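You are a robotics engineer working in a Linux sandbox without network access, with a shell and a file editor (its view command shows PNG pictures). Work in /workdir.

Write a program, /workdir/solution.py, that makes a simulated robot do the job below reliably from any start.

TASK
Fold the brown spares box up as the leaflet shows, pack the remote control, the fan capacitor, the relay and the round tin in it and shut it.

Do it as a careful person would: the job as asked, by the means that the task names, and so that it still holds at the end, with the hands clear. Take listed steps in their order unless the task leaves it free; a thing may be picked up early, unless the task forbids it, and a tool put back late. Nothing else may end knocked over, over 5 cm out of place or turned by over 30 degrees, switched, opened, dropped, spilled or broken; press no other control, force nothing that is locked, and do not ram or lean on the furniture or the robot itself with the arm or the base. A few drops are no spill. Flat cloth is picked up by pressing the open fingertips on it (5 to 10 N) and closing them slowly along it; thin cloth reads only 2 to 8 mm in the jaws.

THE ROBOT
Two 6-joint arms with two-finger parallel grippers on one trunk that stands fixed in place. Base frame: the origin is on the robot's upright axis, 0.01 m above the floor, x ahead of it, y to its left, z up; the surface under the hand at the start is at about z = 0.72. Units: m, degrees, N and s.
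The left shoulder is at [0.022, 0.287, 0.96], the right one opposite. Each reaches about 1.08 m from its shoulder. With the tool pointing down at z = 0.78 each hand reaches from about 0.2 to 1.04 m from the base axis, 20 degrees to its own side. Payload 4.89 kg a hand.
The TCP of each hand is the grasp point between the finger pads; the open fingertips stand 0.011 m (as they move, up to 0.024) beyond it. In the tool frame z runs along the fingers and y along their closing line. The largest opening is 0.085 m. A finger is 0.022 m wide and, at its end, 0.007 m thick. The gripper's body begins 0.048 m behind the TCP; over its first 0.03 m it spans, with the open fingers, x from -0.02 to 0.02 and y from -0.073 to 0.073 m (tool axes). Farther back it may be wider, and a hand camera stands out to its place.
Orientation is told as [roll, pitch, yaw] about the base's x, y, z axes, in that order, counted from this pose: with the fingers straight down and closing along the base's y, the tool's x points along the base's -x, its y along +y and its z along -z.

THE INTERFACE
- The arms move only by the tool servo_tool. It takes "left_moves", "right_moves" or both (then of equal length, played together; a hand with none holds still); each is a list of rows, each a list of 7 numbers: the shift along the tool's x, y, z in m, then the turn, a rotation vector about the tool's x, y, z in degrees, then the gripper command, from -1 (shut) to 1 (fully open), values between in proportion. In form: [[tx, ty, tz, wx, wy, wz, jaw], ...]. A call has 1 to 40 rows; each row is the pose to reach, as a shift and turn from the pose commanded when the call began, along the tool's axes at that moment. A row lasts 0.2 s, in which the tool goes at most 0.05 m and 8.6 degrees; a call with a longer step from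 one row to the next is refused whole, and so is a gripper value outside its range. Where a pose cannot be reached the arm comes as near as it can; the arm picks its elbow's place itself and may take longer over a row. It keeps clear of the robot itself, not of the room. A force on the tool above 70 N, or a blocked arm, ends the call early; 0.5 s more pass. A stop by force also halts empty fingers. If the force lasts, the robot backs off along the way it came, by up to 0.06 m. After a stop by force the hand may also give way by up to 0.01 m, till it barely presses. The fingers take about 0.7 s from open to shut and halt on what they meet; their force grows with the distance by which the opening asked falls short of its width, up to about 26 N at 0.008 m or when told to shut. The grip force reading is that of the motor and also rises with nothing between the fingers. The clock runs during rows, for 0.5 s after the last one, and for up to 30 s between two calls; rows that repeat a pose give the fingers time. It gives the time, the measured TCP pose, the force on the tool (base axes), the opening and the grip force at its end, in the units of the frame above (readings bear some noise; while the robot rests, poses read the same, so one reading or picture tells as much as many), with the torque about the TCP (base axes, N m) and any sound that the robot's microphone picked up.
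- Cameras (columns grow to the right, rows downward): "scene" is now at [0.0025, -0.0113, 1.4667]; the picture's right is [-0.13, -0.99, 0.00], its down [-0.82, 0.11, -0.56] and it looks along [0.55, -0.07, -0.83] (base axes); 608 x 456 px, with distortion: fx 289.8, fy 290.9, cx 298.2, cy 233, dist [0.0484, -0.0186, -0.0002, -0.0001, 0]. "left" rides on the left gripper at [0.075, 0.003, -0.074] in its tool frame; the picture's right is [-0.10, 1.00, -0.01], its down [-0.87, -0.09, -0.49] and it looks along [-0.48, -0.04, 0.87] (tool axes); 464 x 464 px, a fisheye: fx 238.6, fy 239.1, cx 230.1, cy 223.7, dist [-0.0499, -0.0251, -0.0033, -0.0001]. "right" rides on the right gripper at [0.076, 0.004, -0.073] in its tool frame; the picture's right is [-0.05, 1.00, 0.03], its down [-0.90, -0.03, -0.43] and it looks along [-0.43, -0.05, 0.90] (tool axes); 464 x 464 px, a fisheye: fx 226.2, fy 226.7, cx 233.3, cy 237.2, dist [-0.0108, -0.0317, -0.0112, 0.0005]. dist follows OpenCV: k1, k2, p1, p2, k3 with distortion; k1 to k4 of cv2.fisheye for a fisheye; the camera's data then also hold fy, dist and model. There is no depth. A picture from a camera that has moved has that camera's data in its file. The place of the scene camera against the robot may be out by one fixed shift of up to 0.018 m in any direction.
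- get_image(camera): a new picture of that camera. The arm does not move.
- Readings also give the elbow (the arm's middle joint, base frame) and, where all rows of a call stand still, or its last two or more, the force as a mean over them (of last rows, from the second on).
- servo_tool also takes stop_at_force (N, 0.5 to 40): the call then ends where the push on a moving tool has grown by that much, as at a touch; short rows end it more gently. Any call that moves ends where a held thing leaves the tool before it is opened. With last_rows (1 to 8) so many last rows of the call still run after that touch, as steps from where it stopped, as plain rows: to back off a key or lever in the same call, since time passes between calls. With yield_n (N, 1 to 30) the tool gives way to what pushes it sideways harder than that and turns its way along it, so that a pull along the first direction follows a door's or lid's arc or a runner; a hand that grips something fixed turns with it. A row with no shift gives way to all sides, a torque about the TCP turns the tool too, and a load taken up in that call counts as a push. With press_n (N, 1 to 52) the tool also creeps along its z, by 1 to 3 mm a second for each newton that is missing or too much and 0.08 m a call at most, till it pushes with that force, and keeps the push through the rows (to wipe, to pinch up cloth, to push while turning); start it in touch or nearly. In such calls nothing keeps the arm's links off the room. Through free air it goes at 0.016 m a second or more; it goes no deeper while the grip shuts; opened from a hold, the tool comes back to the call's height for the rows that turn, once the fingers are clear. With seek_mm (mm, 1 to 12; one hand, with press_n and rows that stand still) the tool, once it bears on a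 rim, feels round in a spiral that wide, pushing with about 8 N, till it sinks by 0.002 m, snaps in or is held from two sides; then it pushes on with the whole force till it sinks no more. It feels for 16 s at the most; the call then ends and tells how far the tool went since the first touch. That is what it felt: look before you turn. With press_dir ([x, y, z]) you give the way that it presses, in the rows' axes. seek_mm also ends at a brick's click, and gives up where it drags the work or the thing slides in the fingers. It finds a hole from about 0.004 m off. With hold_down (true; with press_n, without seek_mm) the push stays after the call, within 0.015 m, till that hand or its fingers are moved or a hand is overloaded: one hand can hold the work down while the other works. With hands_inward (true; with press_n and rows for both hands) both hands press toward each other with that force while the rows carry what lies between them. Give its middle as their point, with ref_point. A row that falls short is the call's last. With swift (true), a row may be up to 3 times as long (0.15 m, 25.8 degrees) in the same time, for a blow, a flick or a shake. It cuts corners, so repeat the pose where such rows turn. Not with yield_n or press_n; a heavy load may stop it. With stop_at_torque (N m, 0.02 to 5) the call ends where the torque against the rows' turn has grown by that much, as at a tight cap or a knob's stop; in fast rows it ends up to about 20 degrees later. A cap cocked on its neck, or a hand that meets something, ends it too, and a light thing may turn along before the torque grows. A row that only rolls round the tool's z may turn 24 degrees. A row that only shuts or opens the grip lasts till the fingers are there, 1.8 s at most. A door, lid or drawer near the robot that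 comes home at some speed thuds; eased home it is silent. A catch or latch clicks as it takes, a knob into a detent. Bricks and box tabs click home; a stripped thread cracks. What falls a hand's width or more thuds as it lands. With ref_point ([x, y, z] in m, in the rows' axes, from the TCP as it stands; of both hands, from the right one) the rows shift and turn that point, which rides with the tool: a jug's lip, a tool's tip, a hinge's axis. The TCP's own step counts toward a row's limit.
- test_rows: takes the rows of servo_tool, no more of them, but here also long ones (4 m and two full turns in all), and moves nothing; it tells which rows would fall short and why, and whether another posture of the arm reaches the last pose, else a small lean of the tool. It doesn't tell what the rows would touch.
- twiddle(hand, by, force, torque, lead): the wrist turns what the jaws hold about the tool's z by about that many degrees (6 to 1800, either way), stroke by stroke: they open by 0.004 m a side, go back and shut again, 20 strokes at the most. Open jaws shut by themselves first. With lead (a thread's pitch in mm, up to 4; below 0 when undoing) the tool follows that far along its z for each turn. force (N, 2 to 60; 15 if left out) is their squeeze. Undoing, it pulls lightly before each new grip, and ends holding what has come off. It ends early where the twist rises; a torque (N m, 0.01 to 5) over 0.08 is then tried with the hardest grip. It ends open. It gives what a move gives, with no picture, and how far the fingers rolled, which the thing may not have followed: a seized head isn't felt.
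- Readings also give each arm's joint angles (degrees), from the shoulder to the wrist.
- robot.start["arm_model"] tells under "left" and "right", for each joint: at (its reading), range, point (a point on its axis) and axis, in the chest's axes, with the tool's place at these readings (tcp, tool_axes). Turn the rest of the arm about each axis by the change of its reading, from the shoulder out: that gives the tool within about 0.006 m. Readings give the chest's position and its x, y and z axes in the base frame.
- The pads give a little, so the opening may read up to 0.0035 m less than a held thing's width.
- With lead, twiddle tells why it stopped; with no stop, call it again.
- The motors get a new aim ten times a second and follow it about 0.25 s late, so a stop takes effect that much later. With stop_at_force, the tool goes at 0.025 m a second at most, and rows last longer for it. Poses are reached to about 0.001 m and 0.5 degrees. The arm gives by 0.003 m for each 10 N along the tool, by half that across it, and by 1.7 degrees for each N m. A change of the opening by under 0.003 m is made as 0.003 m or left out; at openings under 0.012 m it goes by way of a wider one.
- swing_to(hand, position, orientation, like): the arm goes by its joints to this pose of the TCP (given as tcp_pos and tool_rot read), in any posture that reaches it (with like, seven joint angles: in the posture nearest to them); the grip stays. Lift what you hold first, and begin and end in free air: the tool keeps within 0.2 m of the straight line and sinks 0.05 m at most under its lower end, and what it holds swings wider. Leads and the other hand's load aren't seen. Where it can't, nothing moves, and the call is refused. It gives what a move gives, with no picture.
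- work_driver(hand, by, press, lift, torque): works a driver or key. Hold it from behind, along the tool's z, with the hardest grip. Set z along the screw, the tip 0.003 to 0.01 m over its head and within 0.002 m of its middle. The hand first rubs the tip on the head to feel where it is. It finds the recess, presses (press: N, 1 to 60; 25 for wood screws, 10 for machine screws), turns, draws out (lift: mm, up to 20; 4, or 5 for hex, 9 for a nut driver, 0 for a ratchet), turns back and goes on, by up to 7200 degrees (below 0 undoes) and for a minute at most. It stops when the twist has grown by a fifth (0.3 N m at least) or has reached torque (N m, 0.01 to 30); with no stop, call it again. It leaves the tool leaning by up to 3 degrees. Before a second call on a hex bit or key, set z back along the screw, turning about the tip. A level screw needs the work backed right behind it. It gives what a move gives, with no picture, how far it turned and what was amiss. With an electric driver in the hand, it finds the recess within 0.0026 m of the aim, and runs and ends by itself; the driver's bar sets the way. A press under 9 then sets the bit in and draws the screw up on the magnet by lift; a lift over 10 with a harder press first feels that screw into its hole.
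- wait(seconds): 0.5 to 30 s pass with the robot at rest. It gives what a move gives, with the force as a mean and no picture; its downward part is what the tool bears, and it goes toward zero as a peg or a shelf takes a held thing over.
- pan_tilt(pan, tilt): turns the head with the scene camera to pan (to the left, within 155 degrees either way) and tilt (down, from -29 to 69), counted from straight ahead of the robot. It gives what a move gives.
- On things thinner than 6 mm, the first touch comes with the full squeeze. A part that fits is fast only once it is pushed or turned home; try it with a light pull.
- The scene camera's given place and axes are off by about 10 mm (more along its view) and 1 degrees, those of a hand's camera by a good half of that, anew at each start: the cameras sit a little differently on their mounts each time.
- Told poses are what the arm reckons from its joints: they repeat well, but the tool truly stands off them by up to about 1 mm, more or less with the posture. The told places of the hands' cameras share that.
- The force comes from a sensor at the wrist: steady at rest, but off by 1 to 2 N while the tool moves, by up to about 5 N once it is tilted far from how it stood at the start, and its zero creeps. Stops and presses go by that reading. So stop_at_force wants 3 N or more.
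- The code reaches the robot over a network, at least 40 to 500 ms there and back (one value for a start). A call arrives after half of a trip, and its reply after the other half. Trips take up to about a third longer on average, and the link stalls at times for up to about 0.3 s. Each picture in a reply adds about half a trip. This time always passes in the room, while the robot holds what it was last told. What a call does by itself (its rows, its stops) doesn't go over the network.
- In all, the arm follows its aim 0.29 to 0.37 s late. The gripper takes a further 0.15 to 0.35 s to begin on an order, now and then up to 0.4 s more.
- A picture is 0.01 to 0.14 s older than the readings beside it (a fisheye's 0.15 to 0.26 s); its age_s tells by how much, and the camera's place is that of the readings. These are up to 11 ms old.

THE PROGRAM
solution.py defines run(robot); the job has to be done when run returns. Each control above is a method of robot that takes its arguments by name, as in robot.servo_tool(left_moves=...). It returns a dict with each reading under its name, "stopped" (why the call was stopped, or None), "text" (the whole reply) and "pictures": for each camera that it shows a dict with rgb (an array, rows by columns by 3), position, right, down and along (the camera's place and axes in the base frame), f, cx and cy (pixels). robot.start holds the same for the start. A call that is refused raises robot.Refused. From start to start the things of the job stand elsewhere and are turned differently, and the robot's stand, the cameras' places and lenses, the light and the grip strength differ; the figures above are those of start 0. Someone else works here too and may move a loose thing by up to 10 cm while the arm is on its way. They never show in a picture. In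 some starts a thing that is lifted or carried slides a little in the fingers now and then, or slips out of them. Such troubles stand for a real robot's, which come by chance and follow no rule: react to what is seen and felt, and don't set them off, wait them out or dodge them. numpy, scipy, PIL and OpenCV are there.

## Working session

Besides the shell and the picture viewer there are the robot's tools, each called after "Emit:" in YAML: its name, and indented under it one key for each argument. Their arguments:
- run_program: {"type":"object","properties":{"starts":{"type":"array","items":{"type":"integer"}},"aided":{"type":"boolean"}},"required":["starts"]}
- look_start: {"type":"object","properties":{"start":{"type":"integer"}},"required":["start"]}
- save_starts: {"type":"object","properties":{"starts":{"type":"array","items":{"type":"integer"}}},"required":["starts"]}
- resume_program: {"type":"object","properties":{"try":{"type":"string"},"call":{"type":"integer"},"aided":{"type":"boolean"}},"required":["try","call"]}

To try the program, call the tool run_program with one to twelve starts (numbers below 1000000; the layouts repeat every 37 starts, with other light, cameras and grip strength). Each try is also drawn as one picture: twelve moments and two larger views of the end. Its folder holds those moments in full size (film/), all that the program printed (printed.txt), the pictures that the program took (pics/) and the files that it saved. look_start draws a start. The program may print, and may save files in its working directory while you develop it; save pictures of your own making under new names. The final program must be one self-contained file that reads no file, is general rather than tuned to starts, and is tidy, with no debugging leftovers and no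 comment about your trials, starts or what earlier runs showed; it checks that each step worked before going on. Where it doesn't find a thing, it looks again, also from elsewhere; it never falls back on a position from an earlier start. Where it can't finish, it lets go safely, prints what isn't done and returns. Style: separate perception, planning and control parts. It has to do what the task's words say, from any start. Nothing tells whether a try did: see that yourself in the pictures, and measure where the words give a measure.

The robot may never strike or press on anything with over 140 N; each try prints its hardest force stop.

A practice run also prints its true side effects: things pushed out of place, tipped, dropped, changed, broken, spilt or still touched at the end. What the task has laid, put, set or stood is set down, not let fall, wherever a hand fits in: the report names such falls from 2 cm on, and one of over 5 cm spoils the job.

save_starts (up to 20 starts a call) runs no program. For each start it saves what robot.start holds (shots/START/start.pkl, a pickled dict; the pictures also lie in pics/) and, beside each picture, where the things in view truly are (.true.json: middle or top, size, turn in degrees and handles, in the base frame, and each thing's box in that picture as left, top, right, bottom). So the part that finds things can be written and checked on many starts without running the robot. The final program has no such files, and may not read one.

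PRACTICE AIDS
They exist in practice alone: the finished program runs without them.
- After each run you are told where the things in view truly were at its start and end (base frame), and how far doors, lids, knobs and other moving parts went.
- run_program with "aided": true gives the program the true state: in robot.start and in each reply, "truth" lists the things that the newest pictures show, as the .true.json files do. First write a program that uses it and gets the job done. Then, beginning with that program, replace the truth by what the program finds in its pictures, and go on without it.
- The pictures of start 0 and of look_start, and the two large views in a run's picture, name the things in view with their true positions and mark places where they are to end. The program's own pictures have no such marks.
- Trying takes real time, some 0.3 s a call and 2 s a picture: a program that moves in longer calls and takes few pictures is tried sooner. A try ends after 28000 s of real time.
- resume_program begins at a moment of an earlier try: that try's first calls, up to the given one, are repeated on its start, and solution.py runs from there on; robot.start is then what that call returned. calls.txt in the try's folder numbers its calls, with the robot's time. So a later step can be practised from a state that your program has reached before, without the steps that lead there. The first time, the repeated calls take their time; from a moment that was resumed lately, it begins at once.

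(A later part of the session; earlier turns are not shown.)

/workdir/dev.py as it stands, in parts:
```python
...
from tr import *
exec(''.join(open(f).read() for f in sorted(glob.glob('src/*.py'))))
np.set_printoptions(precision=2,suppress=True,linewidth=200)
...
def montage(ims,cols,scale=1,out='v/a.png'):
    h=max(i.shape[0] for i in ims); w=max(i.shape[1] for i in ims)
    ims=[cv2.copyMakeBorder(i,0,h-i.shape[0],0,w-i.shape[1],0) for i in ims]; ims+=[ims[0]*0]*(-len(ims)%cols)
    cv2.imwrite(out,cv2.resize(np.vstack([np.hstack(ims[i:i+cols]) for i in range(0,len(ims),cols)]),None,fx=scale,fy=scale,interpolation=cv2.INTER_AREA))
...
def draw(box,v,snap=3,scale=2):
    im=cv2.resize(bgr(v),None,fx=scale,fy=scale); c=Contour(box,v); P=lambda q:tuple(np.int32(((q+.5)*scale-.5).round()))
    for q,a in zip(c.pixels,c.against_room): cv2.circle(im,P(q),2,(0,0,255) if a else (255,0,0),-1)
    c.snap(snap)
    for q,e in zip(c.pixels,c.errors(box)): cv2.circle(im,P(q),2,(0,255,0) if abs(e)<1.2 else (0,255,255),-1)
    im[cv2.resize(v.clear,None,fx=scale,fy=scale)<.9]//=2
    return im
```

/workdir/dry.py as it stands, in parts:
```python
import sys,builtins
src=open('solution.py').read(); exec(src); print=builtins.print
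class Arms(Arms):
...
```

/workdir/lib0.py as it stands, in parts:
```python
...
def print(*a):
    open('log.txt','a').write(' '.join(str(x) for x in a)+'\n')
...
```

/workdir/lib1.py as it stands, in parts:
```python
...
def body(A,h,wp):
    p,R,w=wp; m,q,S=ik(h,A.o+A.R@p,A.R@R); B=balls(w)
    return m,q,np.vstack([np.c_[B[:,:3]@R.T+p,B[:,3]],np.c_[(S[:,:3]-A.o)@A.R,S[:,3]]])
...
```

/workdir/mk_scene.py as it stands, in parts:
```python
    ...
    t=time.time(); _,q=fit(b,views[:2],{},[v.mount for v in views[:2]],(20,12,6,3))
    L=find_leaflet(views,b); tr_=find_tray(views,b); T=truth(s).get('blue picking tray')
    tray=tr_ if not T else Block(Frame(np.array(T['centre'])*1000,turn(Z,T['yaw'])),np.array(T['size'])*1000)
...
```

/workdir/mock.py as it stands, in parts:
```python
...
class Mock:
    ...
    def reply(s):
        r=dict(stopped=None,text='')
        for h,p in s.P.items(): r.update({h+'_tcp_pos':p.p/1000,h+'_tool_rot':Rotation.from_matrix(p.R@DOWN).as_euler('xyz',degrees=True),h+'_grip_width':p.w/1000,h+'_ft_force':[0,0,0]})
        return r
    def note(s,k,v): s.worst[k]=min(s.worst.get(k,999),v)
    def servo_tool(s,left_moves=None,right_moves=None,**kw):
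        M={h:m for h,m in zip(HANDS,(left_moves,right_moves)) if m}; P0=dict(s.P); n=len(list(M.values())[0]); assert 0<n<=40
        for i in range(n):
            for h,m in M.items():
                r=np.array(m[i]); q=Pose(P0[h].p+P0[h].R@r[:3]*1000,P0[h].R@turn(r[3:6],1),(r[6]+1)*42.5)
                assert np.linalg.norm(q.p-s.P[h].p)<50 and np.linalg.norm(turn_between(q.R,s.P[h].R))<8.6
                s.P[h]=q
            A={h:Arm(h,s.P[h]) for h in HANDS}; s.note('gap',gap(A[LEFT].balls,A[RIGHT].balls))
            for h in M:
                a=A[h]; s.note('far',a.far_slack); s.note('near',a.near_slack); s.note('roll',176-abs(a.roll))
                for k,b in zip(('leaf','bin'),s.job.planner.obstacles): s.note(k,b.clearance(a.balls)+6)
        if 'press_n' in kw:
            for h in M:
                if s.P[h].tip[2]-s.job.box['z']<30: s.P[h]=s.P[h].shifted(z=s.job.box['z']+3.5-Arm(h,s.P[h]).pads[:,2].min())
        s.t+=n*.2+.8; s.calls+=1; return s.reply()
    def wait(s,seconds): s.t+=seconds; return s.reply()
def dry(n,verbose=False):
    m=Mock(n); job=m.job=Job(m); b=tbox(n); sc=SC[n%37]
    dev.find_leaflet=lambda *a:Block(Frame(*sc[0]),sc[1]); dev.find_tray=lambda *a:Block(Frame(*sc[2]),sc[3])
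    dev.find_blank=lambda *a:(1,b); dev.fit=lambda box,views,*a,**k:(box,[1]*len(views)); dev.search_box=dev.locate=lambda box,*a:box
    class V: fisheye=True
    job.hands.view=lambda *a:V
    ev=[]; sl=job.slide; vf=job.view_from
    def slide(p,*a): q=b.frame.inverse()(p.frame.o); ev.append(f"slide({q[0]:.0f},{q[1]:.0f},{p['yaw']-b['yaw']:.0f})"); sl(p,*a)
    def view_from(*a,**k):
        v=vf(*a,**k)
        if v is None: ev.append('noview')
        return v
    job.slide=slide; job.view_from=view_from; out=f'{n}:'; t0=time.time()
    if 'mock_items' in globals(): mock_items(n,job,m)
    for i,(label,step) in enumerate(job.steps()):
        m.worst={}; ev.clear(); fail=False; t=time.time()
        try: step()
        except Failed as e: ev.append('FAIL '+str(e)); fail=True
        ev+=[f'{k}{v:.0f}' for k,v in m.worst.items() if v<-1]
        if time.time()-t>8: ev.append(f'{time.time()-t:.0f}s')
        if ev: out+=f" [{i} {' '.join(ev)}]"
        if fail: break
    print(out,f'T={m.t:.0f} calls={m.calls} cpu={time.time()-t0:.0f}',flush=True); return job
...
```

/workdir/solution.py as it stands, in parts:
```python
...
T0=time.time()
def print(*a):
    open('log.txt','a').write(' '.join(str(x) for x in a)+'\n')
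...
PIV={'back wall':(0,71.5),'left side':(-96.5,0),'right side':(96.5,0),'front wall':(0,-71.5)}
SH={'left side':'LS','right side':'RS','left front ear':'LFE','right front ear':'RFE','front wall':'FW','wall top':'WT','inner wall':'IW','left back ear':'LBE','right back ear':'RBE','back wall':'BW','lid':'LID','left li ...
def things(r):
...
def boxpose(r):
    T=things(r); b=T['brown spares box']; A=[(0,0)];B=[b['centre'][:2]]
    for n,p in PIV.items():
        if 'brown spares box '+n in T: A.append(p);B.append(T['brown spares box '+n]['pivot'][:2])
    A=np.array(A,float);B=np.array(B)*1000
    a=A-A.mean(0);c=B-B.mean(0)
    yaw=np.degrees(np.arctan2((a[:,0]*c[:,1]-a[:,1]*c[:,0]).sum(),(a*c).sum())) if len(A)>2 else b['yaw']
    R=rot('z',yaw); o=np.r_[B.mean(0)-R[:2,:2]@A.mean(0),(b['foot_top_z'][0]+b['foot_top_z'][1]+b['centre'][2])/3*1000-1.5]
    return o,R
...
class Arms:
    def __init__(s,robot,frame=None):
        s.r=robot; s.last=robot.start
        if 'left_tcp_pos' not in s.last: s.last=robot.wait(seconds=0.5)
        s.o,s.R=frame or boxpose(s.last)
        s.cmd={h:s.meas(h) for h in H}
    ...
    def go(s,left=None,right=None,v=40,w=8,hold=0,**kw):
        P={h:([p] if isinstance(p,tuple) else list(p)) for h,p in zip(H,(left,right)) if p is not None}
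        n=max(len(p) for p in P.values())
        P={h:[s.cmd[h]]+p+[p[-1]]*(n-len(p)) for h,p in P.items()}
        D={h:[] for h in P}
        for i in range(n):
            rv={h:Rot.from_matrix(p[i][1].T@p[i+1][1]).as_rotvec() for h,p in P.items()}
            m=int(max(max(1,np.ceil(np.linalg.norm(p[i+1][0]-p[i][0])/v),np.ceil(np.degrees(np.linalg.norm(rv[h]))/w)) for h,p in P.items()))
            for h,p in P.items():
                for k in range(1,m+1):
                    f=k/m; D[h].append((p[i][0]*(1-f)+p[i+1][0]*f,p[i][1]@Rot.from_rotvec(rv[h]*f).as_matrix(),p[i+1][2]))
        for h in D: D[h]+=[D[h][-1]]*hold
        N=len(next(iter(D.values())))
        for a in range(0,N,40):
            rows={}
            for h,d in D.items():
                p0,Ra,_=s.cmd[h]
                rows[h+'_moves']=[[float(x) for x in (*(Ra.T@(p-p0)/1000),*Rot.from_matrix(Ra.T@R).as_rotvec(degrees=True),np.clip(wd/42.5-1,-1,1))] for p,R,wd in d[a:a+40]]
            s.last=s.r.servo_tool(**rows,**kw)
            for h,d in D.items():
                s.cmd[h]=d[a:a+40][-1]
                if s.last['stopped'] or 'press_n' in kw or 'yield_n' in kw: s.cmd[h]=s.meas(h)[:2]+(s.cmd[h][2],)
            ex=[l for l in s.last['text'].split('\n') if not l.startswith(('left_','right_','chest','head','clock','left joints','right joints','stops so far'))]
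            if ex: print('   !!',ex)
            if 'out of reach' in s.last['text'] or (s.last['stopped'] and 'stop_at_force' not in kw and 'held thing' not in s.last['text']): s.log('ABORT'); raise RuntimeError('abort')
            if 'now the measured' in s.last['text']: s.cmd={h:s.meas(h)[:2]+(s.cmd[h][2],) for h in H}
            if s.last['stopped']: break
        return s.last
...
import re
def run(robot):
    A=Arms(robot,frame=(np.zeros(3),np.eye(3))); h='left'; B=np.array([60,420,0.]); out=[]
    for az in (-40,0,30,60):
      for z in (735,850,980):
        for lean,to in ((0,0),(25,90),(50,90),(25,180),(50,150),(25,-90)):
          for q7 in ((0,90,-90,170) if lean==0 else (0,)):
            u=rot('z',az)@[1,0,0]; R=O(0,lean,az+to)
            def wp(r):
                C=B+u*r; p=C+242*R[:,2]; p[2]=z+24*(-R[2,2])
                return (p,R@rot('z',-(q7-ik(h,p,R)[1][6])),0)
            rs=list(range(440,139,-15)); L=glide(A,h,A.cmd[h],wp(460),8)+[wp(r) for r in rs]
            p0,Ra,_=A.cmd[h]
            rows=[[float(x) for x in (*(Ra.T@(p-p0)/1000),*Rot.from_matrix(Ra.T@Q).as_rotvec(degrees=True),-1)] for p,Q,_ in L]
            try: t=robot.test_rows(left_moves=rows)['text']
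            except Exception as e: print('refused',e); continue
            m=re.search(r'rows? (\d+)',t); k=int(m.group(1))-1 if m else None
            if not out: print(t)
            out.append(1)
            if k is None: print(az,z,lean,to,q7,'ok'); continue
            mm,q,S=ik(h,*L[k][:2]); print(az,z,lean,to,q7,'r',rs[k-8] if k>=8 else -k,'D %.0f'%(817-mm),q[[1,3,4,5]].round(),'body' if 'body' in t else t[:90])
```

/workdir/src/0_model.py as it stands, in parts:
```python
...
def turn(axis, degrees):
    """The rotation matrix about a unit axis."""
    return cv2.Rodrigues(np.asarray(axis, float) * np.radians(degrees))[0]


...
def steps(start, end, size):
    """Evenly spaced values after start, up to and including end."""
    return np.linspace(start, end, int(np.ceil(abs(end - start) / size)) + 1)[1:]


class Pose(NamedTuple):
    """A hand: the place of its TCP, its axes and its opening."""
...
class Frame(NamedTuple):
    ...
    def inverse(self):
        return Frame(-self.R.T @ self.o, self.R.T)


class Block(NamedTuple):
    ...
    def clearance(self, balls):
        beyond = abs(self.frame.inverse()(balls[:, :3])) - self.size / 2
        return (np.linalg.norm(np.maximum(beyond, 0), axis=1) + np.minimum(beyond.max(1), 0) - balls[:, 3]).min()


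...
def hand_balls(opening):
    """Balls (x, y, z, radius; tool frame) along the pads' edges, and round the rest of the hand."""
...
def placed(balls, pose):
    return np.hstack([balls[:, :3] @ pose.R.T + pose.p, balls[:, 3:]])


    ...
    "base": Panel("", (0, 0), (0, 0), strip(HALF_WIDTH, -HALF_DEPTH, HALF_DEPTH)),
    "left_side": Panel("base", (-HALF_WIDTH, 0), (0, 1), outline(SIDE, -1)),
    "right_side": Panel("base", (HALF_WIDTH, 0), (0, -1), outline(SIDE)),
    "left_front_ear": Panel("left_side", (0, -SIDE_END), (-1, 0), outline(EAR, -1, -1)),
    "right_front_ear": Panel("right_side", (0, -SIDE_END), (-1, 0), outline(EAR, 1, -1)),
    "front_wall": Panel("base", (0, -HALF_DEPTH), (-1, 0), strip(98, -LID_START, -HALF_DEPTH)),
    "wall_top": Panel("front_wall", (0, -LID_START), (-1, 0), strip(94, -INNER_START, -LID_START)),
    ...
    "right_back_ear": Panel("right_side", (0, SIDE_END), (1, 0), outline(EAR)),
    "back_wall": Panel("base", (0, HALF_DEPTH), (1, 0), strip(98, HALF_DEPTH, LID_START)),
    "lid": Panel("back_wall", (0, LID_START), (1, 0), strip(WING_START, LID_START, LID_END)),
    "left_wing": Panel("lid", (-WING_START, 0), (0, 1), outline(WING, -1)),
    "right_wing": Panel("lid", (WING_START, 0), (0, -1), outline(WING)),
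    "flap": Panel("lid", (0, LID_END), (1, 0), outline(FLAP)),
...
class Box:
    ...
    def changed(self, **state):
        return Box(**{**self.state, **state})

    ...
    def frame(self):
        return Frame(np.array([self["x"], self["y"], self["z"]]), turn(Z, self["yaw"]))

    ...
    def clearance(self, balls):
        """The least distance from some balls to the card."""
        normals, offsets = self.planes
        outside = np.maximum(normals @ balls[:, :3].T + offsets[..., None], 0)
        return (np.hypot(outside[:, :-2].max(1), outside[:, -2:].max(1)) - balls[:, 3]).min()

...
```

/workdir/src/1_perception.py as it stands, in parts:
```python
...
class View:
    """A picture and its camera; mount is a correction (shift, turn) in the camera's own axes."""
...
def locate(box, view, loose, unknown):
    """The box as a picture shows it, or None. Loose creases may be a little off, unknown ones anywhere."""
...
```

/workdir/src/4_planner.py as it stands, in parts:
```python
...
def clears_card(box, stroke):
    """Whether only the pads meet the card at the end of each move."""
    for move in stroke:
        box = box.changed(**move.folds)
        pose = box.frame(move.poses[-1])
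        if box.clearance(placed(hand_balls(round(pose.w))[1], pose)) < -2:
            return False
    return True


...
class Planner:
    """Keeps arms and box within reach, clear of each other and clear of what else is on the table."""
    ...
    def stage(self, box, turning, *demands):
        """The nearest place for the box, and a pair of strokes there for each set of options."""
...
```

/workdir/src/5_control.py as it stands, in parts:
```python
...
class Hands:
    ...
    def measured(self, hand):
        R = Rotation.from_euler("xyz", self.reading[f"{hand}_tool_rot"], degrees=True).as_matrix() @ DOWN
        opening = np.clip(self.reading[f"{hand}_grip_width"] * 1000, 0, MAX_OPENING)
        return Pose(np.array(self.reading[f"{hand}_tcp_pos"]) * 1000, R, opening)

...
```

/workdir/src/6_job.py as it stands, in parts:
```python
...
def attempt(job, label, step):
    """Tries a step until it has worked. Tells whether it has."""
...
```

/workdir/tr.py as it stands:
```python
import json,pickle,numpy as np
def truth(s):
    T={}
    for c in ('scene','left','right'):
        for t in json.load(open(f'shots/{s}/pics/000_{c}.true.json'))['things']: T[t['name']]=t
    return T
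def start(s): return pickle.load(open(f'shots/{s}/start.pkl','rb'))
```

```bash
cd /workdir && python3 - <<'E'
s=open('mock.py').read()
s=s.replace("def dry(n,",'''def why(pl,box,hand,stroke):
    W={}; b=box
    def note(k,v): W[k]=min(W.get(k,999),v)
    for i,mv in enumerate(stroke):
        b=b.changed(**mv.folds); p=b.frame(mv.poses[-1]); note(f'card{i}',b.clearance(placed(hand_balls(round(p.w))[1],p))+2)
        for p in mv.poses:
            a=Arm(hand,box.frame(p)); note('far',a.far_slack-8); note('near',a.near_slack-15); note('roll',170-abs(a.roll)); note('tab',(a.body[:,2]-a.body[:,3]).min()-pl.table-2)
            for k,o in zip(('leaf','bin','tray'),pl.obstacles+pl.loaded_tray): note(k,o.clearance(a.balls))
    return ','.join(f'{k}{v:.0f}' for k,v in W.items() if v<0) or 'ok'
def explain(self,box,turning,*demands,stage=Planner.stage):
    try: return stage(self,box,turning,*demands)
    except Failed:
        if os.environ.get('WHY'):
            for d in demands:
                for h,S in d.items(): print('  ',h,' | '.join(why(self,box,h,s) for s in S[:int(os.environ['WHY'])]))
        raise
Planner.stage=explain
def dry(n,''')
open('mock.py','w').write(s)
E
sed -i '1s/^/import os; os.environ["OMP_NUM_THREADS"]=os.environ["OPENBLAS_NUM_THREADS"]="1"\n/' dev.py; WHY=12 python3 mock.py 6
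```

```text
   left ok | ok | ok | ok | ok | ok | ok | ok | ok | ok | ok | ok
   right card1-1 | card1-1 | card1-1 | card1-1 | card1-1 | card1-1 | card1-1 | card1-1
6: [7 FAIL the hands can't get at the box 16s] T=295 calls=127 cpu=18
```

```bash
cd /workdir && sed -i 's/placed(hand_balls(round(pose.w))\[1\], pose)) < -2/placed(hand_balls(max(round(pose.w), 4))[1], pose)) < -2/' src/4_planner.py && sed -i 's/hand_balls(round(p.w))/hand_balls(max(4,round(p.w)))/' mock.py && WHY=12 python3 mock.py 6 0
```

```text
0: [11 slide(0,0,45)] T=601 calls=254 cpu=4
6: [11 slide(0,0,45)] T=601 calls=255 cpu=5
```

```bash
cd /workdir && cat > spy.py <<'E'


# ---------------- development wrapper ----------------
import base64, builtins, pickle, sys, time, traceback, types
np.set_printoptions(precision=1, suppress=True, linewidth=200)
_m = sys.modules['sol'] = types.ModuleType('sol')
for _n, _c in list(globals().items()):
    if isinstance(_c, type) and _c.__module__ == Box.__module__ and _c is not Box: _c.__module__ = 'sol'; setattr(_m, _n, _c)
Box.__module__ = 'sol'; _m.Box = Box
SH = dict(zip(list(PANELS)[1:], 'LS RS LFE RFE FW WT IW LBE RBE BW LID LW RW FL'.split()))
TN = {n: 'brown spares box ' + {'left_wing': 'left lid wing', 'right_wing': 'right lid wing', 'flap': 'lid flap'}.get(n, n.replace('_', ' ')) for n in SH}
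def log(*a): open('log.txt', 'a').write(' '.join(map(str, a)) + '\n')
def print(*a): log('PRINT', *a); builtins.print(*a)
def V(v): return '(' + ' '.join(f'{x:.1f}' for x in v) + ')'
class Spy:
    def __init__(s, robot, n):
        s.r, s.n, s.Refused, s.start, s.T, s.shown, s.box, s.job, s.views = robot, n, robot.Refused, robot.start, {}, {}, None, None, []
        if 'left_tcp_pos' not in s.start: s.start = robot.wait(seconds=.5); s.n += 1
        s.truth(s.start)
    def truth(s, r):
        t = r.get('truth')
        if not t: return
        T = {x['name']: x for x in (t.get('things', t) if isinstance(t, dict) else t)}; s.T.update(T)
        A, B = [], []
        if 'brown spares box' in T: b = T['brown spares box']; A.append((0, 0)); B.append(b['centre'][:2])
        for n in ('back_wall', 'left_side', 'right_side', 'front_wall'):
            if TN[n] in T: A.append(PANELS[n].crease); B.append(T[TN[n]]['pivot'][:2])
        if len(A) > 3:
            A = np.array(A, float); B = np.array(B) * 1000; a = A - A.mean(0); c = B - B.mean(0); b = s.T.get('brown spares box')
            yaw = np.degrees(np.arctan2((a[:, 0] * c[:, 1] - a[:, 1] * c[:, 0]).sum(), (a * c).sum())); o = B.mean(0) - turn(Z, yaw)[:2, :2] @ A.mean(0)
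            s.box = Box(x=o[0], y=o[1], yaw=yaw, z=s.box['z'] if s.box else (sum(b['foot_top_z']) + b['centre'][2]) / 3 * 1000 - 1.5)
        if s.box: s.box = s.box.changed(**{n: s.T[TN[n]]['now'] for n in SH if TN[n] in s.T})
    def __getattr__(s, name):
        def call(**kw):
            s.n += 1; r = getattr(s.r, name)(**kw); s.truth(r)
            b = s.box or s.job.box
            if name in ('servo_tool', 'wait') and b:
                out = f"  {s.n} "
                for h in HANDS:
                    F = b.frame.R.T @ r[h + '_ft_force']
                    if h + '_moves' in kw:
                        R = Rotation.from_euler('xyz', r[h + '_tool_rot'], degrees=True).as_matrix() @ DOWN; w = r[h + '_grip_width'] * 1000
                        out += f"{h[0].upper()}{V(b.frame.inverse()(Pose(np.array(r[h + '_tcp_pos']) * 1000, R, np.clip(w, 0, 85)).tip))}" + (f'w{w:.1f}' if w > 1.5 else '') + (f'F{V(F)} ' if abs(F).max() > 2.5 else ' ')
                    elif abs(F - s.shown.get(h, 0)).max() > 5: out += f'F{h[0]}{V(F)} '
                    else: continue
                    s.shown[h] = F
                out += ''.join(f'{k}={kw[k]} ' for k in ('press_n', 'stop_at_force', 'seconds') if k in kw)
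                if s.box:
                    for n in SH:
                        if abs(b[n] - s.shown.get(n, 0)) > 1.5: out += f'{SH[n]}={b[n]:.0f} '; s.shown[n] = b[n]
                    p = s.shown.setdefault('box', b); d = np.r_[p.frame.inverse()(b.frame.o)[:2], b['yaw'] - p['yaw']]
                    if abs(d * (1, 1, 2)).max() > 1.5: out += f'moved{V(d)} '; s.shown['box'] = b
                    if s.T['brown spares box']['tilt'] > 1: out += f"tilt{s.T['brown spares box']['tilt']} "
                    for n in ('remote control', 'fan capacitor', 'relay', 'round tin', 'blue picking tray'):
                        if n in s.T:
                            c = np.array(s.T[n]['centre']) * 1000
                            if abs(c - s.shown.setdefault(n, c)).max() > 1.5: out += f"{n.split()[-1]}{V(b.frame.inverse()(c))}{s.T[n]['yaw'] - b['yaw']:.0f}/{s.T[n]['tilt']} "; s.shown[n] = c
                ex = [l for l in r['text'].split('\n') if not l.startswith(('left_', 'right_', 'chest', 'head', 'clock', 'left joints', 'right joints', 'stops so far'))]
                log(out + ('!! ' + ' / '.join(ex) if ex else ''))
            return r
        return call
def err(spy, box):
    if not spy.box: return ' '.join(f'{SH[n]}={box[n]:.0f}' for n in SH if box[n] > 2 and box[n] != 89.6)
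    t = spy.box
    return f"err{V(np.r_[t.frame.inverse()(box.frame.o), box['yaw'] - t['yaw']])} " + ' '.join(f'{SH[n]}={box[n]:.0f}/{t[n]:.0f}' for n in SH if abs(box[n] - t[n]) > 2)
def run(robot):
    snap = SNAP and pickle.loads(base64.b64decode(SNAP)); t0 = time.time()
    spy = Spy(robot, snap['n'] if snap else 0); job = spy.job = Job(spy); ALL = FRONT_HOLDS + BACK_HOLDS + WALL_GRIPS; snaps = {}; rec = []
    if snap:
        job.__dict__.update(snap['job']); job.holds = {h: ALL[i] for h, i in snap['holds'].items()}; job.hands.aim = snap['aim']; job.hands.mounts = snap['mounts']
    def view(camera, view=job.hands.view):
        v = view(camera)
        rec.append(dict(camera=camera, picture={k: x for k, x in v.picture.items() if k != 'rgb'}, poses={h: job.hands.measured(h) for h in HANDS}, mount=v.mount, belief=job.box, true=spy.box, T=dict(spy.T), step=i, n=spy.n))
        return v
    job.hands.view = view
    def locate_(box, v, loose, unknown, locate=locate):
        f = locate(box, v, loose, unknown); rec[-1].update(loose=loose, unknown=unknown)
        log(f' LOOK{len(rec) - 1}', f and err(spy, f), *(f'{SH[n]}:{f[n]:.1f}' for n in unknown if f)); return f
    globals()['locate'] = locate_
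    try:
        for i, (label, step) in enumerate(job.steps()):
            if snap and i < snap['i']: continue
            snaps[i] = pickle.dumps(dict(i=i, n=spy.n, job={k: v for k, v in job.__dict__.items() if k not in ('hands', 'holds')}, aim=job.hands.aim, mounts=job.hands.mounts,
                                         holds={h: k for h, x in job.holds.items() for k, y in enumerate(ALL) if x is y}))
            if i > LAST: break
            log(f"STEP {i} {label} call={spy.n} t={job.hands.reading['clock']:.0f}/{time.time() - t0:.0f}")
            ok = attempt(job, label, step)
            log(' END', ok, job.box and err(spy, job.box))
            if not ok: break
        else: log(f"ALL DONE t={job.hands.reading['clock']:.0f}/{time.time() - t0:.0f}")
    except Exception: log('CRASH', traceback.format_exc())
    pickle.dump(dict(snaps=snaps, rec=rec), open('dev.pkl', 'wb'))
E
cat > build.py <<'E'
"""build.py final | build.py [last=N] [from=RUNPREFIX:STEP] [tries=N]"""
import sys,glob,base64,pickle,os
src=''.join(open(f).read() for f in sorted(glob.glob('src/*.py')))
if sys.argv[1:]==['final']: open('solution.py','w').write(src); sys.exit()
o=dict(a.split('=') for a in sys.argv[1:]); snap=None
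if 'from' in o:
    exec(src+open('spy.py').read().replace('def print(','def _p(')); d,i=o['from'].split(':'); d=glob.glob(f'runs/{d}')[0]
    b=pickle.load(open(d+'/dev.pkl','rb'))['snaps'][int(i)]; snap=base64.b64encode(b); print(os.path.basename(d),'call',pickle.loads(b)['n'])
open('solution.py','w').write(src+open('spy.py').read()+f"SNAP = {snap!r}\nLAST = {o.get('last',99)}\nATTEMPTS = {o.get('tries','ATTEMPTS')}\n")
E
cat >> dev.py <<'E'
exec(open('spy.py').read().replace('def print(','def _p(').replace('def run(','def _run('))
def load(d):
    d=glob.glob(f'runs/{d}')[0] if not d.startswith('runs') else d; D=pickle.load(open(d+'/dev.pkl','rb'))
    F=sorted((f for f in glob.glob(d+'/pics/*.png') if '/000_' not in f),key=lambda f:int(os.path.basename(f).split('_')[0]))[-len(D['rec']):]
    for r,f in zip(D['rec'],F): assert r['camera'] in os.path.basename(f); r['file']=f
    return D
def mkview(r,mount=None):
    return View({**r['picture'],'rgb':cv2.imread(r['file'])[...,::-1]},np.vstack([Arm(h,p).balls for h,p in r['poses'].items()]),r['mount'] if mount is None else mount)
E
python3 build.py last=2 tries=1; (python3 mock.py > mock.out 2>&1 &)
```

```text
(no output)
```

Emit:
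run_program:
  starts: [0]
  aided: true

```text
start 0: the program ran to its end; ended at 156 s after 66 calls; force stops 0; side effects: none; picture: runs/050_start0/film.png
truly, at the start (base frame, m): brown spares box middle [0.591, 0.076, 0.722], turned -42.0 degrees; remote control middle [0.401, -0.284, 0.734], turned 19.0 degrees; brown spares box inside top [0.592, 0.077, 0.723], turned -42.0 degrees; fan capacitor middle [0.484, -0.319, 0.734], turned 119.0 degrees; relay middle [0.481, -0.221, 0.735], turned 114.0 degrees; round tin middle [0.435, -0.167, 0.734], turned -117.0 degrees; brown spares box back wall middle [0.657, 0.149, 0.722], turned to -0.0 degrees (shut 90.0, open 0.0); brown spares box left back ear middle [0.565, 0.231, 0.722], turned to 0.0 degrees (shut 90.0, open 0.0); brown spares box left side middle [0.499, 0.158, 0.722], turned to -0.0 degrees (shut 90.0, open 0.0); brown spares box lid middle [0.719, 0.218, 0.722], turned to -0.0 degrees (shut 90.0, open 0.0); brown spares box right back ear middle [0.747, 0.066, 0.722], turned to 0.0 degrees (shut 90.0, open 0.0); brown spares box right side middle [0.682, -0.007, 0.722], turned to 0.0 degrees (shut 90.0, open 0.0); brown spares box front wall middle [0.525, 0.003, 0.722], turned to -0.0 degrees (shut 90.0, open 0.0); blue picking tray middle [0.443, -0.261, 0.726], turned -160.0 degrees; brown spares box left lid wing middle [0.638, 0.295, 0.722], turned to 0.0 degrees (shut 90.0, open 0.0); brown spares box wall top middle [0.505, -0.019, 0.722], turned to -0.0 degrees (shut 90.0, open 0.0)
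truly, at the end (base frame, m): brown spares box middle [0.592, 0.076, 0.722], turned -42.0 degrees; remote control middle [0.401, -0.284, 0.734], turned 19.0 degrees; brown spares box inside top [0.593, 0.077, 0.724], turned -42.0 degrees; fan capacitor middle [0.484, -0.319, 0.734], turned 119.0 degrees; relay middle [0.481, -0.221, 0.735], turned 114.0 degrees; round tin middle [0.435, -0.167, 0.734], turned -117.0 degrees; brown spares box wall top middle [0.506, -0.019, 0.722], turned to -0.0 degrees (shut 90.0, open 0.0); brown spares box front wall middle [0.526, 0.003, 0.722], turned to 0.0 degrees (shut 90.0, open 0.0); brown spares box inner wall middle [0.486, -0.04, 0.722], turned to -0.0 degrees (shut 90.0, open 0.0); brown spares box right front ear middle [0.604, -0.066, 0.748], turned to -11.4 degrees (shut 90.0, open 0.0); brown spares box left front ear middle [0.45, 0.075, 0.748], turned to -13.3 degrees (shut 90.0, open 0.0); brown spares box right side middle [0.665, 0.01, 0.749], turned to 86.2 degrees (shut 90.0, open 0.0); brown spares box left side middle [0.52, 0.142, 0.749], turned to 87.3 degrees (shut 90.0, open 0.0); brown spares box right back ear middle [0.734, 0.078, 0.748], turned to -11.3 degrees (shut 90.0, open 0.0); brown spares box back wall middle [0.658, 0.149, 0.722], turned to -0.0 degrees (shut 90.0, open 0.0); brown spares box left back ear middle [0.58, 0.218, 0.748], turned to -13.2 degrees (shut 90.0, open 0.0)
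truly, parts that move: brown spares box back wall turns from 90 (shut) to 0 (open) degrees: -0 at the start, -0 to -0 on the way, -0 at the end; brown spares box left back ear turns from 90 (shut) to 0 (open) degrees: 0 at the start, -28.1 to 0 on the way, -13.2 at the end; brown spares box left side turns from 90 (shut) to 0 (open) degrees: -0 at the start, -0 to 146.9 on the way, 87.3 at the end; brown spares box lid turns from 90 (shut) to 0 (open) degrees: -0 at the start, -0 to -0 on the way, -0 at the end; brown spares box right back ear turns from 90 (shut) to 0 (open) degrees: 0 at the start, -25.1 to 0 on the way, -11.3 at the end; brown spares box right side turns from 90 (shut) to 0 (open) degrees: 0 at the start, 0 to 145.2 on the way, 86.2 at the end; brown spares box front wall turns from 90 (shut) to 0 (open) degrees: -0 at the start, -0 to -0 on the way, 0 at the end; brown spares box left lid wing turns from 90 (shut) to 0 (open) degrees: 0 at the start, 0 to 0 on the way, 0 at the end
fold up the right side: it stands at -17 degrees
```

```bash
cd /workdir && ./L 1 260; sort -n mock.out | sed "s/the hands can't get at the box/stage/"
```

```text
runs/050_start0
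STEP 0 find the blank call=0 t=0/0
  4 L(-9.8 52.7 326.8)w85.0 
  5 L(-10.0 71.9 176.5) 
  7 L(-10.0 71.9 176.5) 
  8 L(-16.7 69.9 155.9) 
  10 L(-16.7 69.9 155.9) 
  11 L(-115.3 163.5 133.6)F(-1.8 -1.3 4.0) 
  13 R(304.7 -328.6 315.3)w85.0 
  14 R(14.2 -64.8 159.5) 
  16 R(14.4 -64.8 159.6) 
  17 R(-35.4 -73.6 152.2) 
  18 R(-37.9 -74.0 152.1) 
  20 R(-38.0 -73.9 152.1) 
  21 R(-65.2 -163.7 168.0) 
 END True err(0.9 0.1 0.1 0.1) 
STEP 1 fold up the left side call=22 t=34/39
  23 R(-65.2 -163.7 167.9) 
  24 R(-11.2 -66.4 90.6) 
  25 R(1.0 -45.6 74.2) 
  26 R(0.7 -44.3 16.1) 
  27 R(0.7 -44.3 16.2) 
  28 R(0.6 -44.6 11.0)F(-1.7 -3.4 38.6) press_n=40 
  29 L(-115.9 162.4 134.1)F(-1.9 -1.9 3.9) 
  30 L(7.4 57.9 120.3) 
 LOOK9 err(0.4 1.3 0.1 0.2) 
  32 L(6.9 58.5 120.3) 
  33 L(-168.0 11.2 76.3) 
  34 L(-166.2 9.5 14.6) 
  35 L(-166.8 10.1 3.7) 
  36 L(-159.9 10.2 -1.6)F(-20.8 2.5 6.1) 
  37 L(-157.3 10.1 18.1)F(-20.3 4.1 2.9) LS=22 
  38 L(-167.9 9.6 3.5) LS=5 
  39 L(-160.2 9.3 -2.7)F(-15.6 1.9 1.6) 
  40 L(-132.9 9.3 35.9)F(-4.7 1.3 2.3) LS=63 
  41 L(-68.7 9.9 30.0)F(-13.0 -1.5 6.8) LS=145 LFE=-22 LBE=-22 moved(1.6 0.3 -0.4) 
  42 seconds=10 LS=147 LFE=-28 LBE=-28 
  43 L(-127.2 9.7 35.0) LS=87 LFE=-13 LBE=-13 
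  44 L(-126.8 9.4 75.3) 
  45 L(9.3 45.6 123.3) 
 LOOK10 err(1.4 0.3 0.1 -0.1) LS=107/87 LFE=0/-13 LBE=0/-13 LS:107.3
 END True err(1.4 0.3 0.1 -0.1) LS=107/87 LFE=0/-13 LBE=0/-13
STEP 2 fold up the right side call=46 t=100/130
  47 L(9.2 45.7 123.3) 
  48 L(169.7 10.0 75.2) 
  49 L(169.2 9.8 15.4) 
  50 L(169.3 10.0 3.9) 
  51 L(160.2 9.5 0.2)F(14.7 -0.7 0.6) 
  52 L(156.6 10.0 20.6)F(13.0 0.8 0.5) RS=22 
  53 L(169.6 9.6 4.3) RS=6 
  54 L(160.4 9.4 0.3)F(10.8 -0.1 1.3) 
  55 L(135.6 9.2 37.9)F(6.4 -0.2 3.2) RS=60 
  56 L(70.7 9.2 31.3)F(12.1 -0.4 4.9) RS=143 RFE=-16 RBE=-16 
  57 seconds=10 RS=145 RFE=-25 RBE=-25 
  58 L(128.9 8.5 34.6) RS=86 RFE=-11 RBE=-11 
  59 L(128.5 8.3 75.1) 
  60 L(12.9 52.7 121.2) 
 LOOK11 err(0.9 0.2 0.1 0.0) RS=-17/86 LFE=0/-13 RFE=0/-11 LBE=0/-13 RBE=0/-11 RS:-17.4
PRINT fold up the right side: it stands at -17 degrees
  62 L(13.2 52.7 120.3)w8.2 
  63 L(37.8 76.0 181.6)w8.2 
  64 R(0.5 -44.3 12.2) 
  65 R(0.5 -44.1 12.1)w8.2 
  66 R(0.7 -98.2 56.9)w8.2 
 END False err(0.9 0.2 0.1 0.0) RS=-17/86 LFE=0/-13 RFE=0/-11 LBE=0/-13 RBE=0/-11
0: [11 slide(0,0,45)] T=601 calls=254 cpu=5
1: [1 slide(0,20,0)] [5 slide(-0,40,0)] [6 FAIL stage] T=259 calls=102 cpu=2
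2: [11 slide(0,0,45)] T=587 calls=250 cpu=4
3: [11 slide(0,0,60)] T=603 calls=254 cpu=5
4: [4 FAIL stage] T=165 calls=62 cpu=2
5: [11 slide(0,0,60)] T=603 calls=255 cpu=4
6: [11 slide(0,0,45)] T=601 calls=255 cpu=4
7: [0 FAIL the right hand has no free way] T=23 calls=10 cpu=0
8: [8 slide(-15,-0,0)] [10 slide(-15,-0,15)] [11 slide(-15,-0,60)] T=657 calls=283 cpu=5
9: [6 slide(-0,20,0)] [11 slide(-15,0,45)] T=619 calls=265 cpu=4
10: [11 slide(0,0,45)] T=603 calls=255 cpu=4
11: [1 slide(50,0,0)] [4 slide(0,0,0)] [6 FAIL stage] T=271 calls=104 cpu=3
12: [2 slide(-15,0,0)] [11 slide(-15,-20,30)] [13 slide(-15,-20,15)] T=631 calls=274 cpu=4
13: [2 slide(-15,0,0)] [10 slide(-15,0,15)] [11 slide(-15,0,60)] T=649 calls=279 cpu=5
14: [2 slide(-15,0,0)] [10 slide(-30,0,0)] [11 slide(-30,0,60)] T=657 calls=281 cpu=5
15: [10 slide(0,0,15)] [11 slide(0,0,60)] [13 slide(0,0,30)] T=641 calls=277 cpu=5
16: [8 slide(0,0,15)] [11 slide(0,0,75)] T=636 calls=271 cpu=5
17: [11 slide(0,0,45)] T=589 calls=252 cpu=5
18: [0 FAIL the right hand has no free way] T=23 calls=10 cpu=0
19: [6 FAIL stage] T=227 calls=86 cpu=3
20: [6 slide(0,-20,0)] [13 slide(0,-20,15)] T=629 calls=267 cpu=5
21: [5 slide(-30,40,0)] [6 slide(-30,60,0)] [11 slide(-30,40,45)] T=647 calls=278 cpu=5
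22: [0 FAIL the right hand has no free way] T=22 calls=10 cpu=0
23: [11 slide(0,0,45)] T=594 calls=252 cpu=4
24: [10 slide(0,0,15)] [11 slide(0,0,60)] [13 slide(0,0,45)] T=640 calls=277 cpu=5
25: [5 slide(0,20,0)] [6 slide(-0,40,0)] [11 slide(0,20,45)] T=640 calls=277 cpu=5
26: [13 slide(0,0,15)] T=595 calls=251 cpu=4
27: [11 slide(0,-20,15)] T=589 calls=252 cpu=4
28: [10 slide(-15,0,0)] [11 slide(-15,0,60)] [13 slide(-15,0,45)] T=644 calls=278 cpu=5
29: [2 FAIL stage] T=88 calls=34 cpu=1
30: [11 slide(0,0,60)] T=598 calls=254 cpu=4
31: [11 slide(0,0,45)] T=592 calls=251 cpu=4
32: [6 FAIL stage] T=227 calls=86 cpu=2
33: [5 slide(0,20,0)] [6 FAIL stage] T=249 calls=98 cpu=2
34: [11 slide(0,0,45)] [13 slide(0,0,30)] T=605 calls=261 cpu=4
35: [6 slide(0,20,0)] [11 slide(0,20,45)] T=608 calls=263 cpu=5
36: [11 slide(0,0,45)] [12 slide(0,0,30)] T=617 calls=270 cpu=4
```

```bash
cd /workdir && cat > show.py <<'E'
"""show.py RUN:idx[,idx] ... : overlay of the true box"""
from dev import *
ims=[]
for a in sys.argv[1:]:
    d,I=a.split(':'); D=load(d)
    for i in map(int,I.split(',')):
        r=D['rec'][i]; im=draw(r['true'] or r['belief'],mkview(r)) if not os.environ.get('RAW') else cv2.resize(cv2.imread(r['file']),None,fx=2,fy=2); cv2.putText(im,f'{d}:{i}',(5,25),0,.9,(0,255,255),2); ims.append(im)
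montage(ims,min(len(ims),3 if len(ims)<7 else 4),.7 if len(ims)<4 else .55 if len(ims)<7 else .45)
E
python3 show.py '050*:8,10,11'
```

```text
(no output)
```

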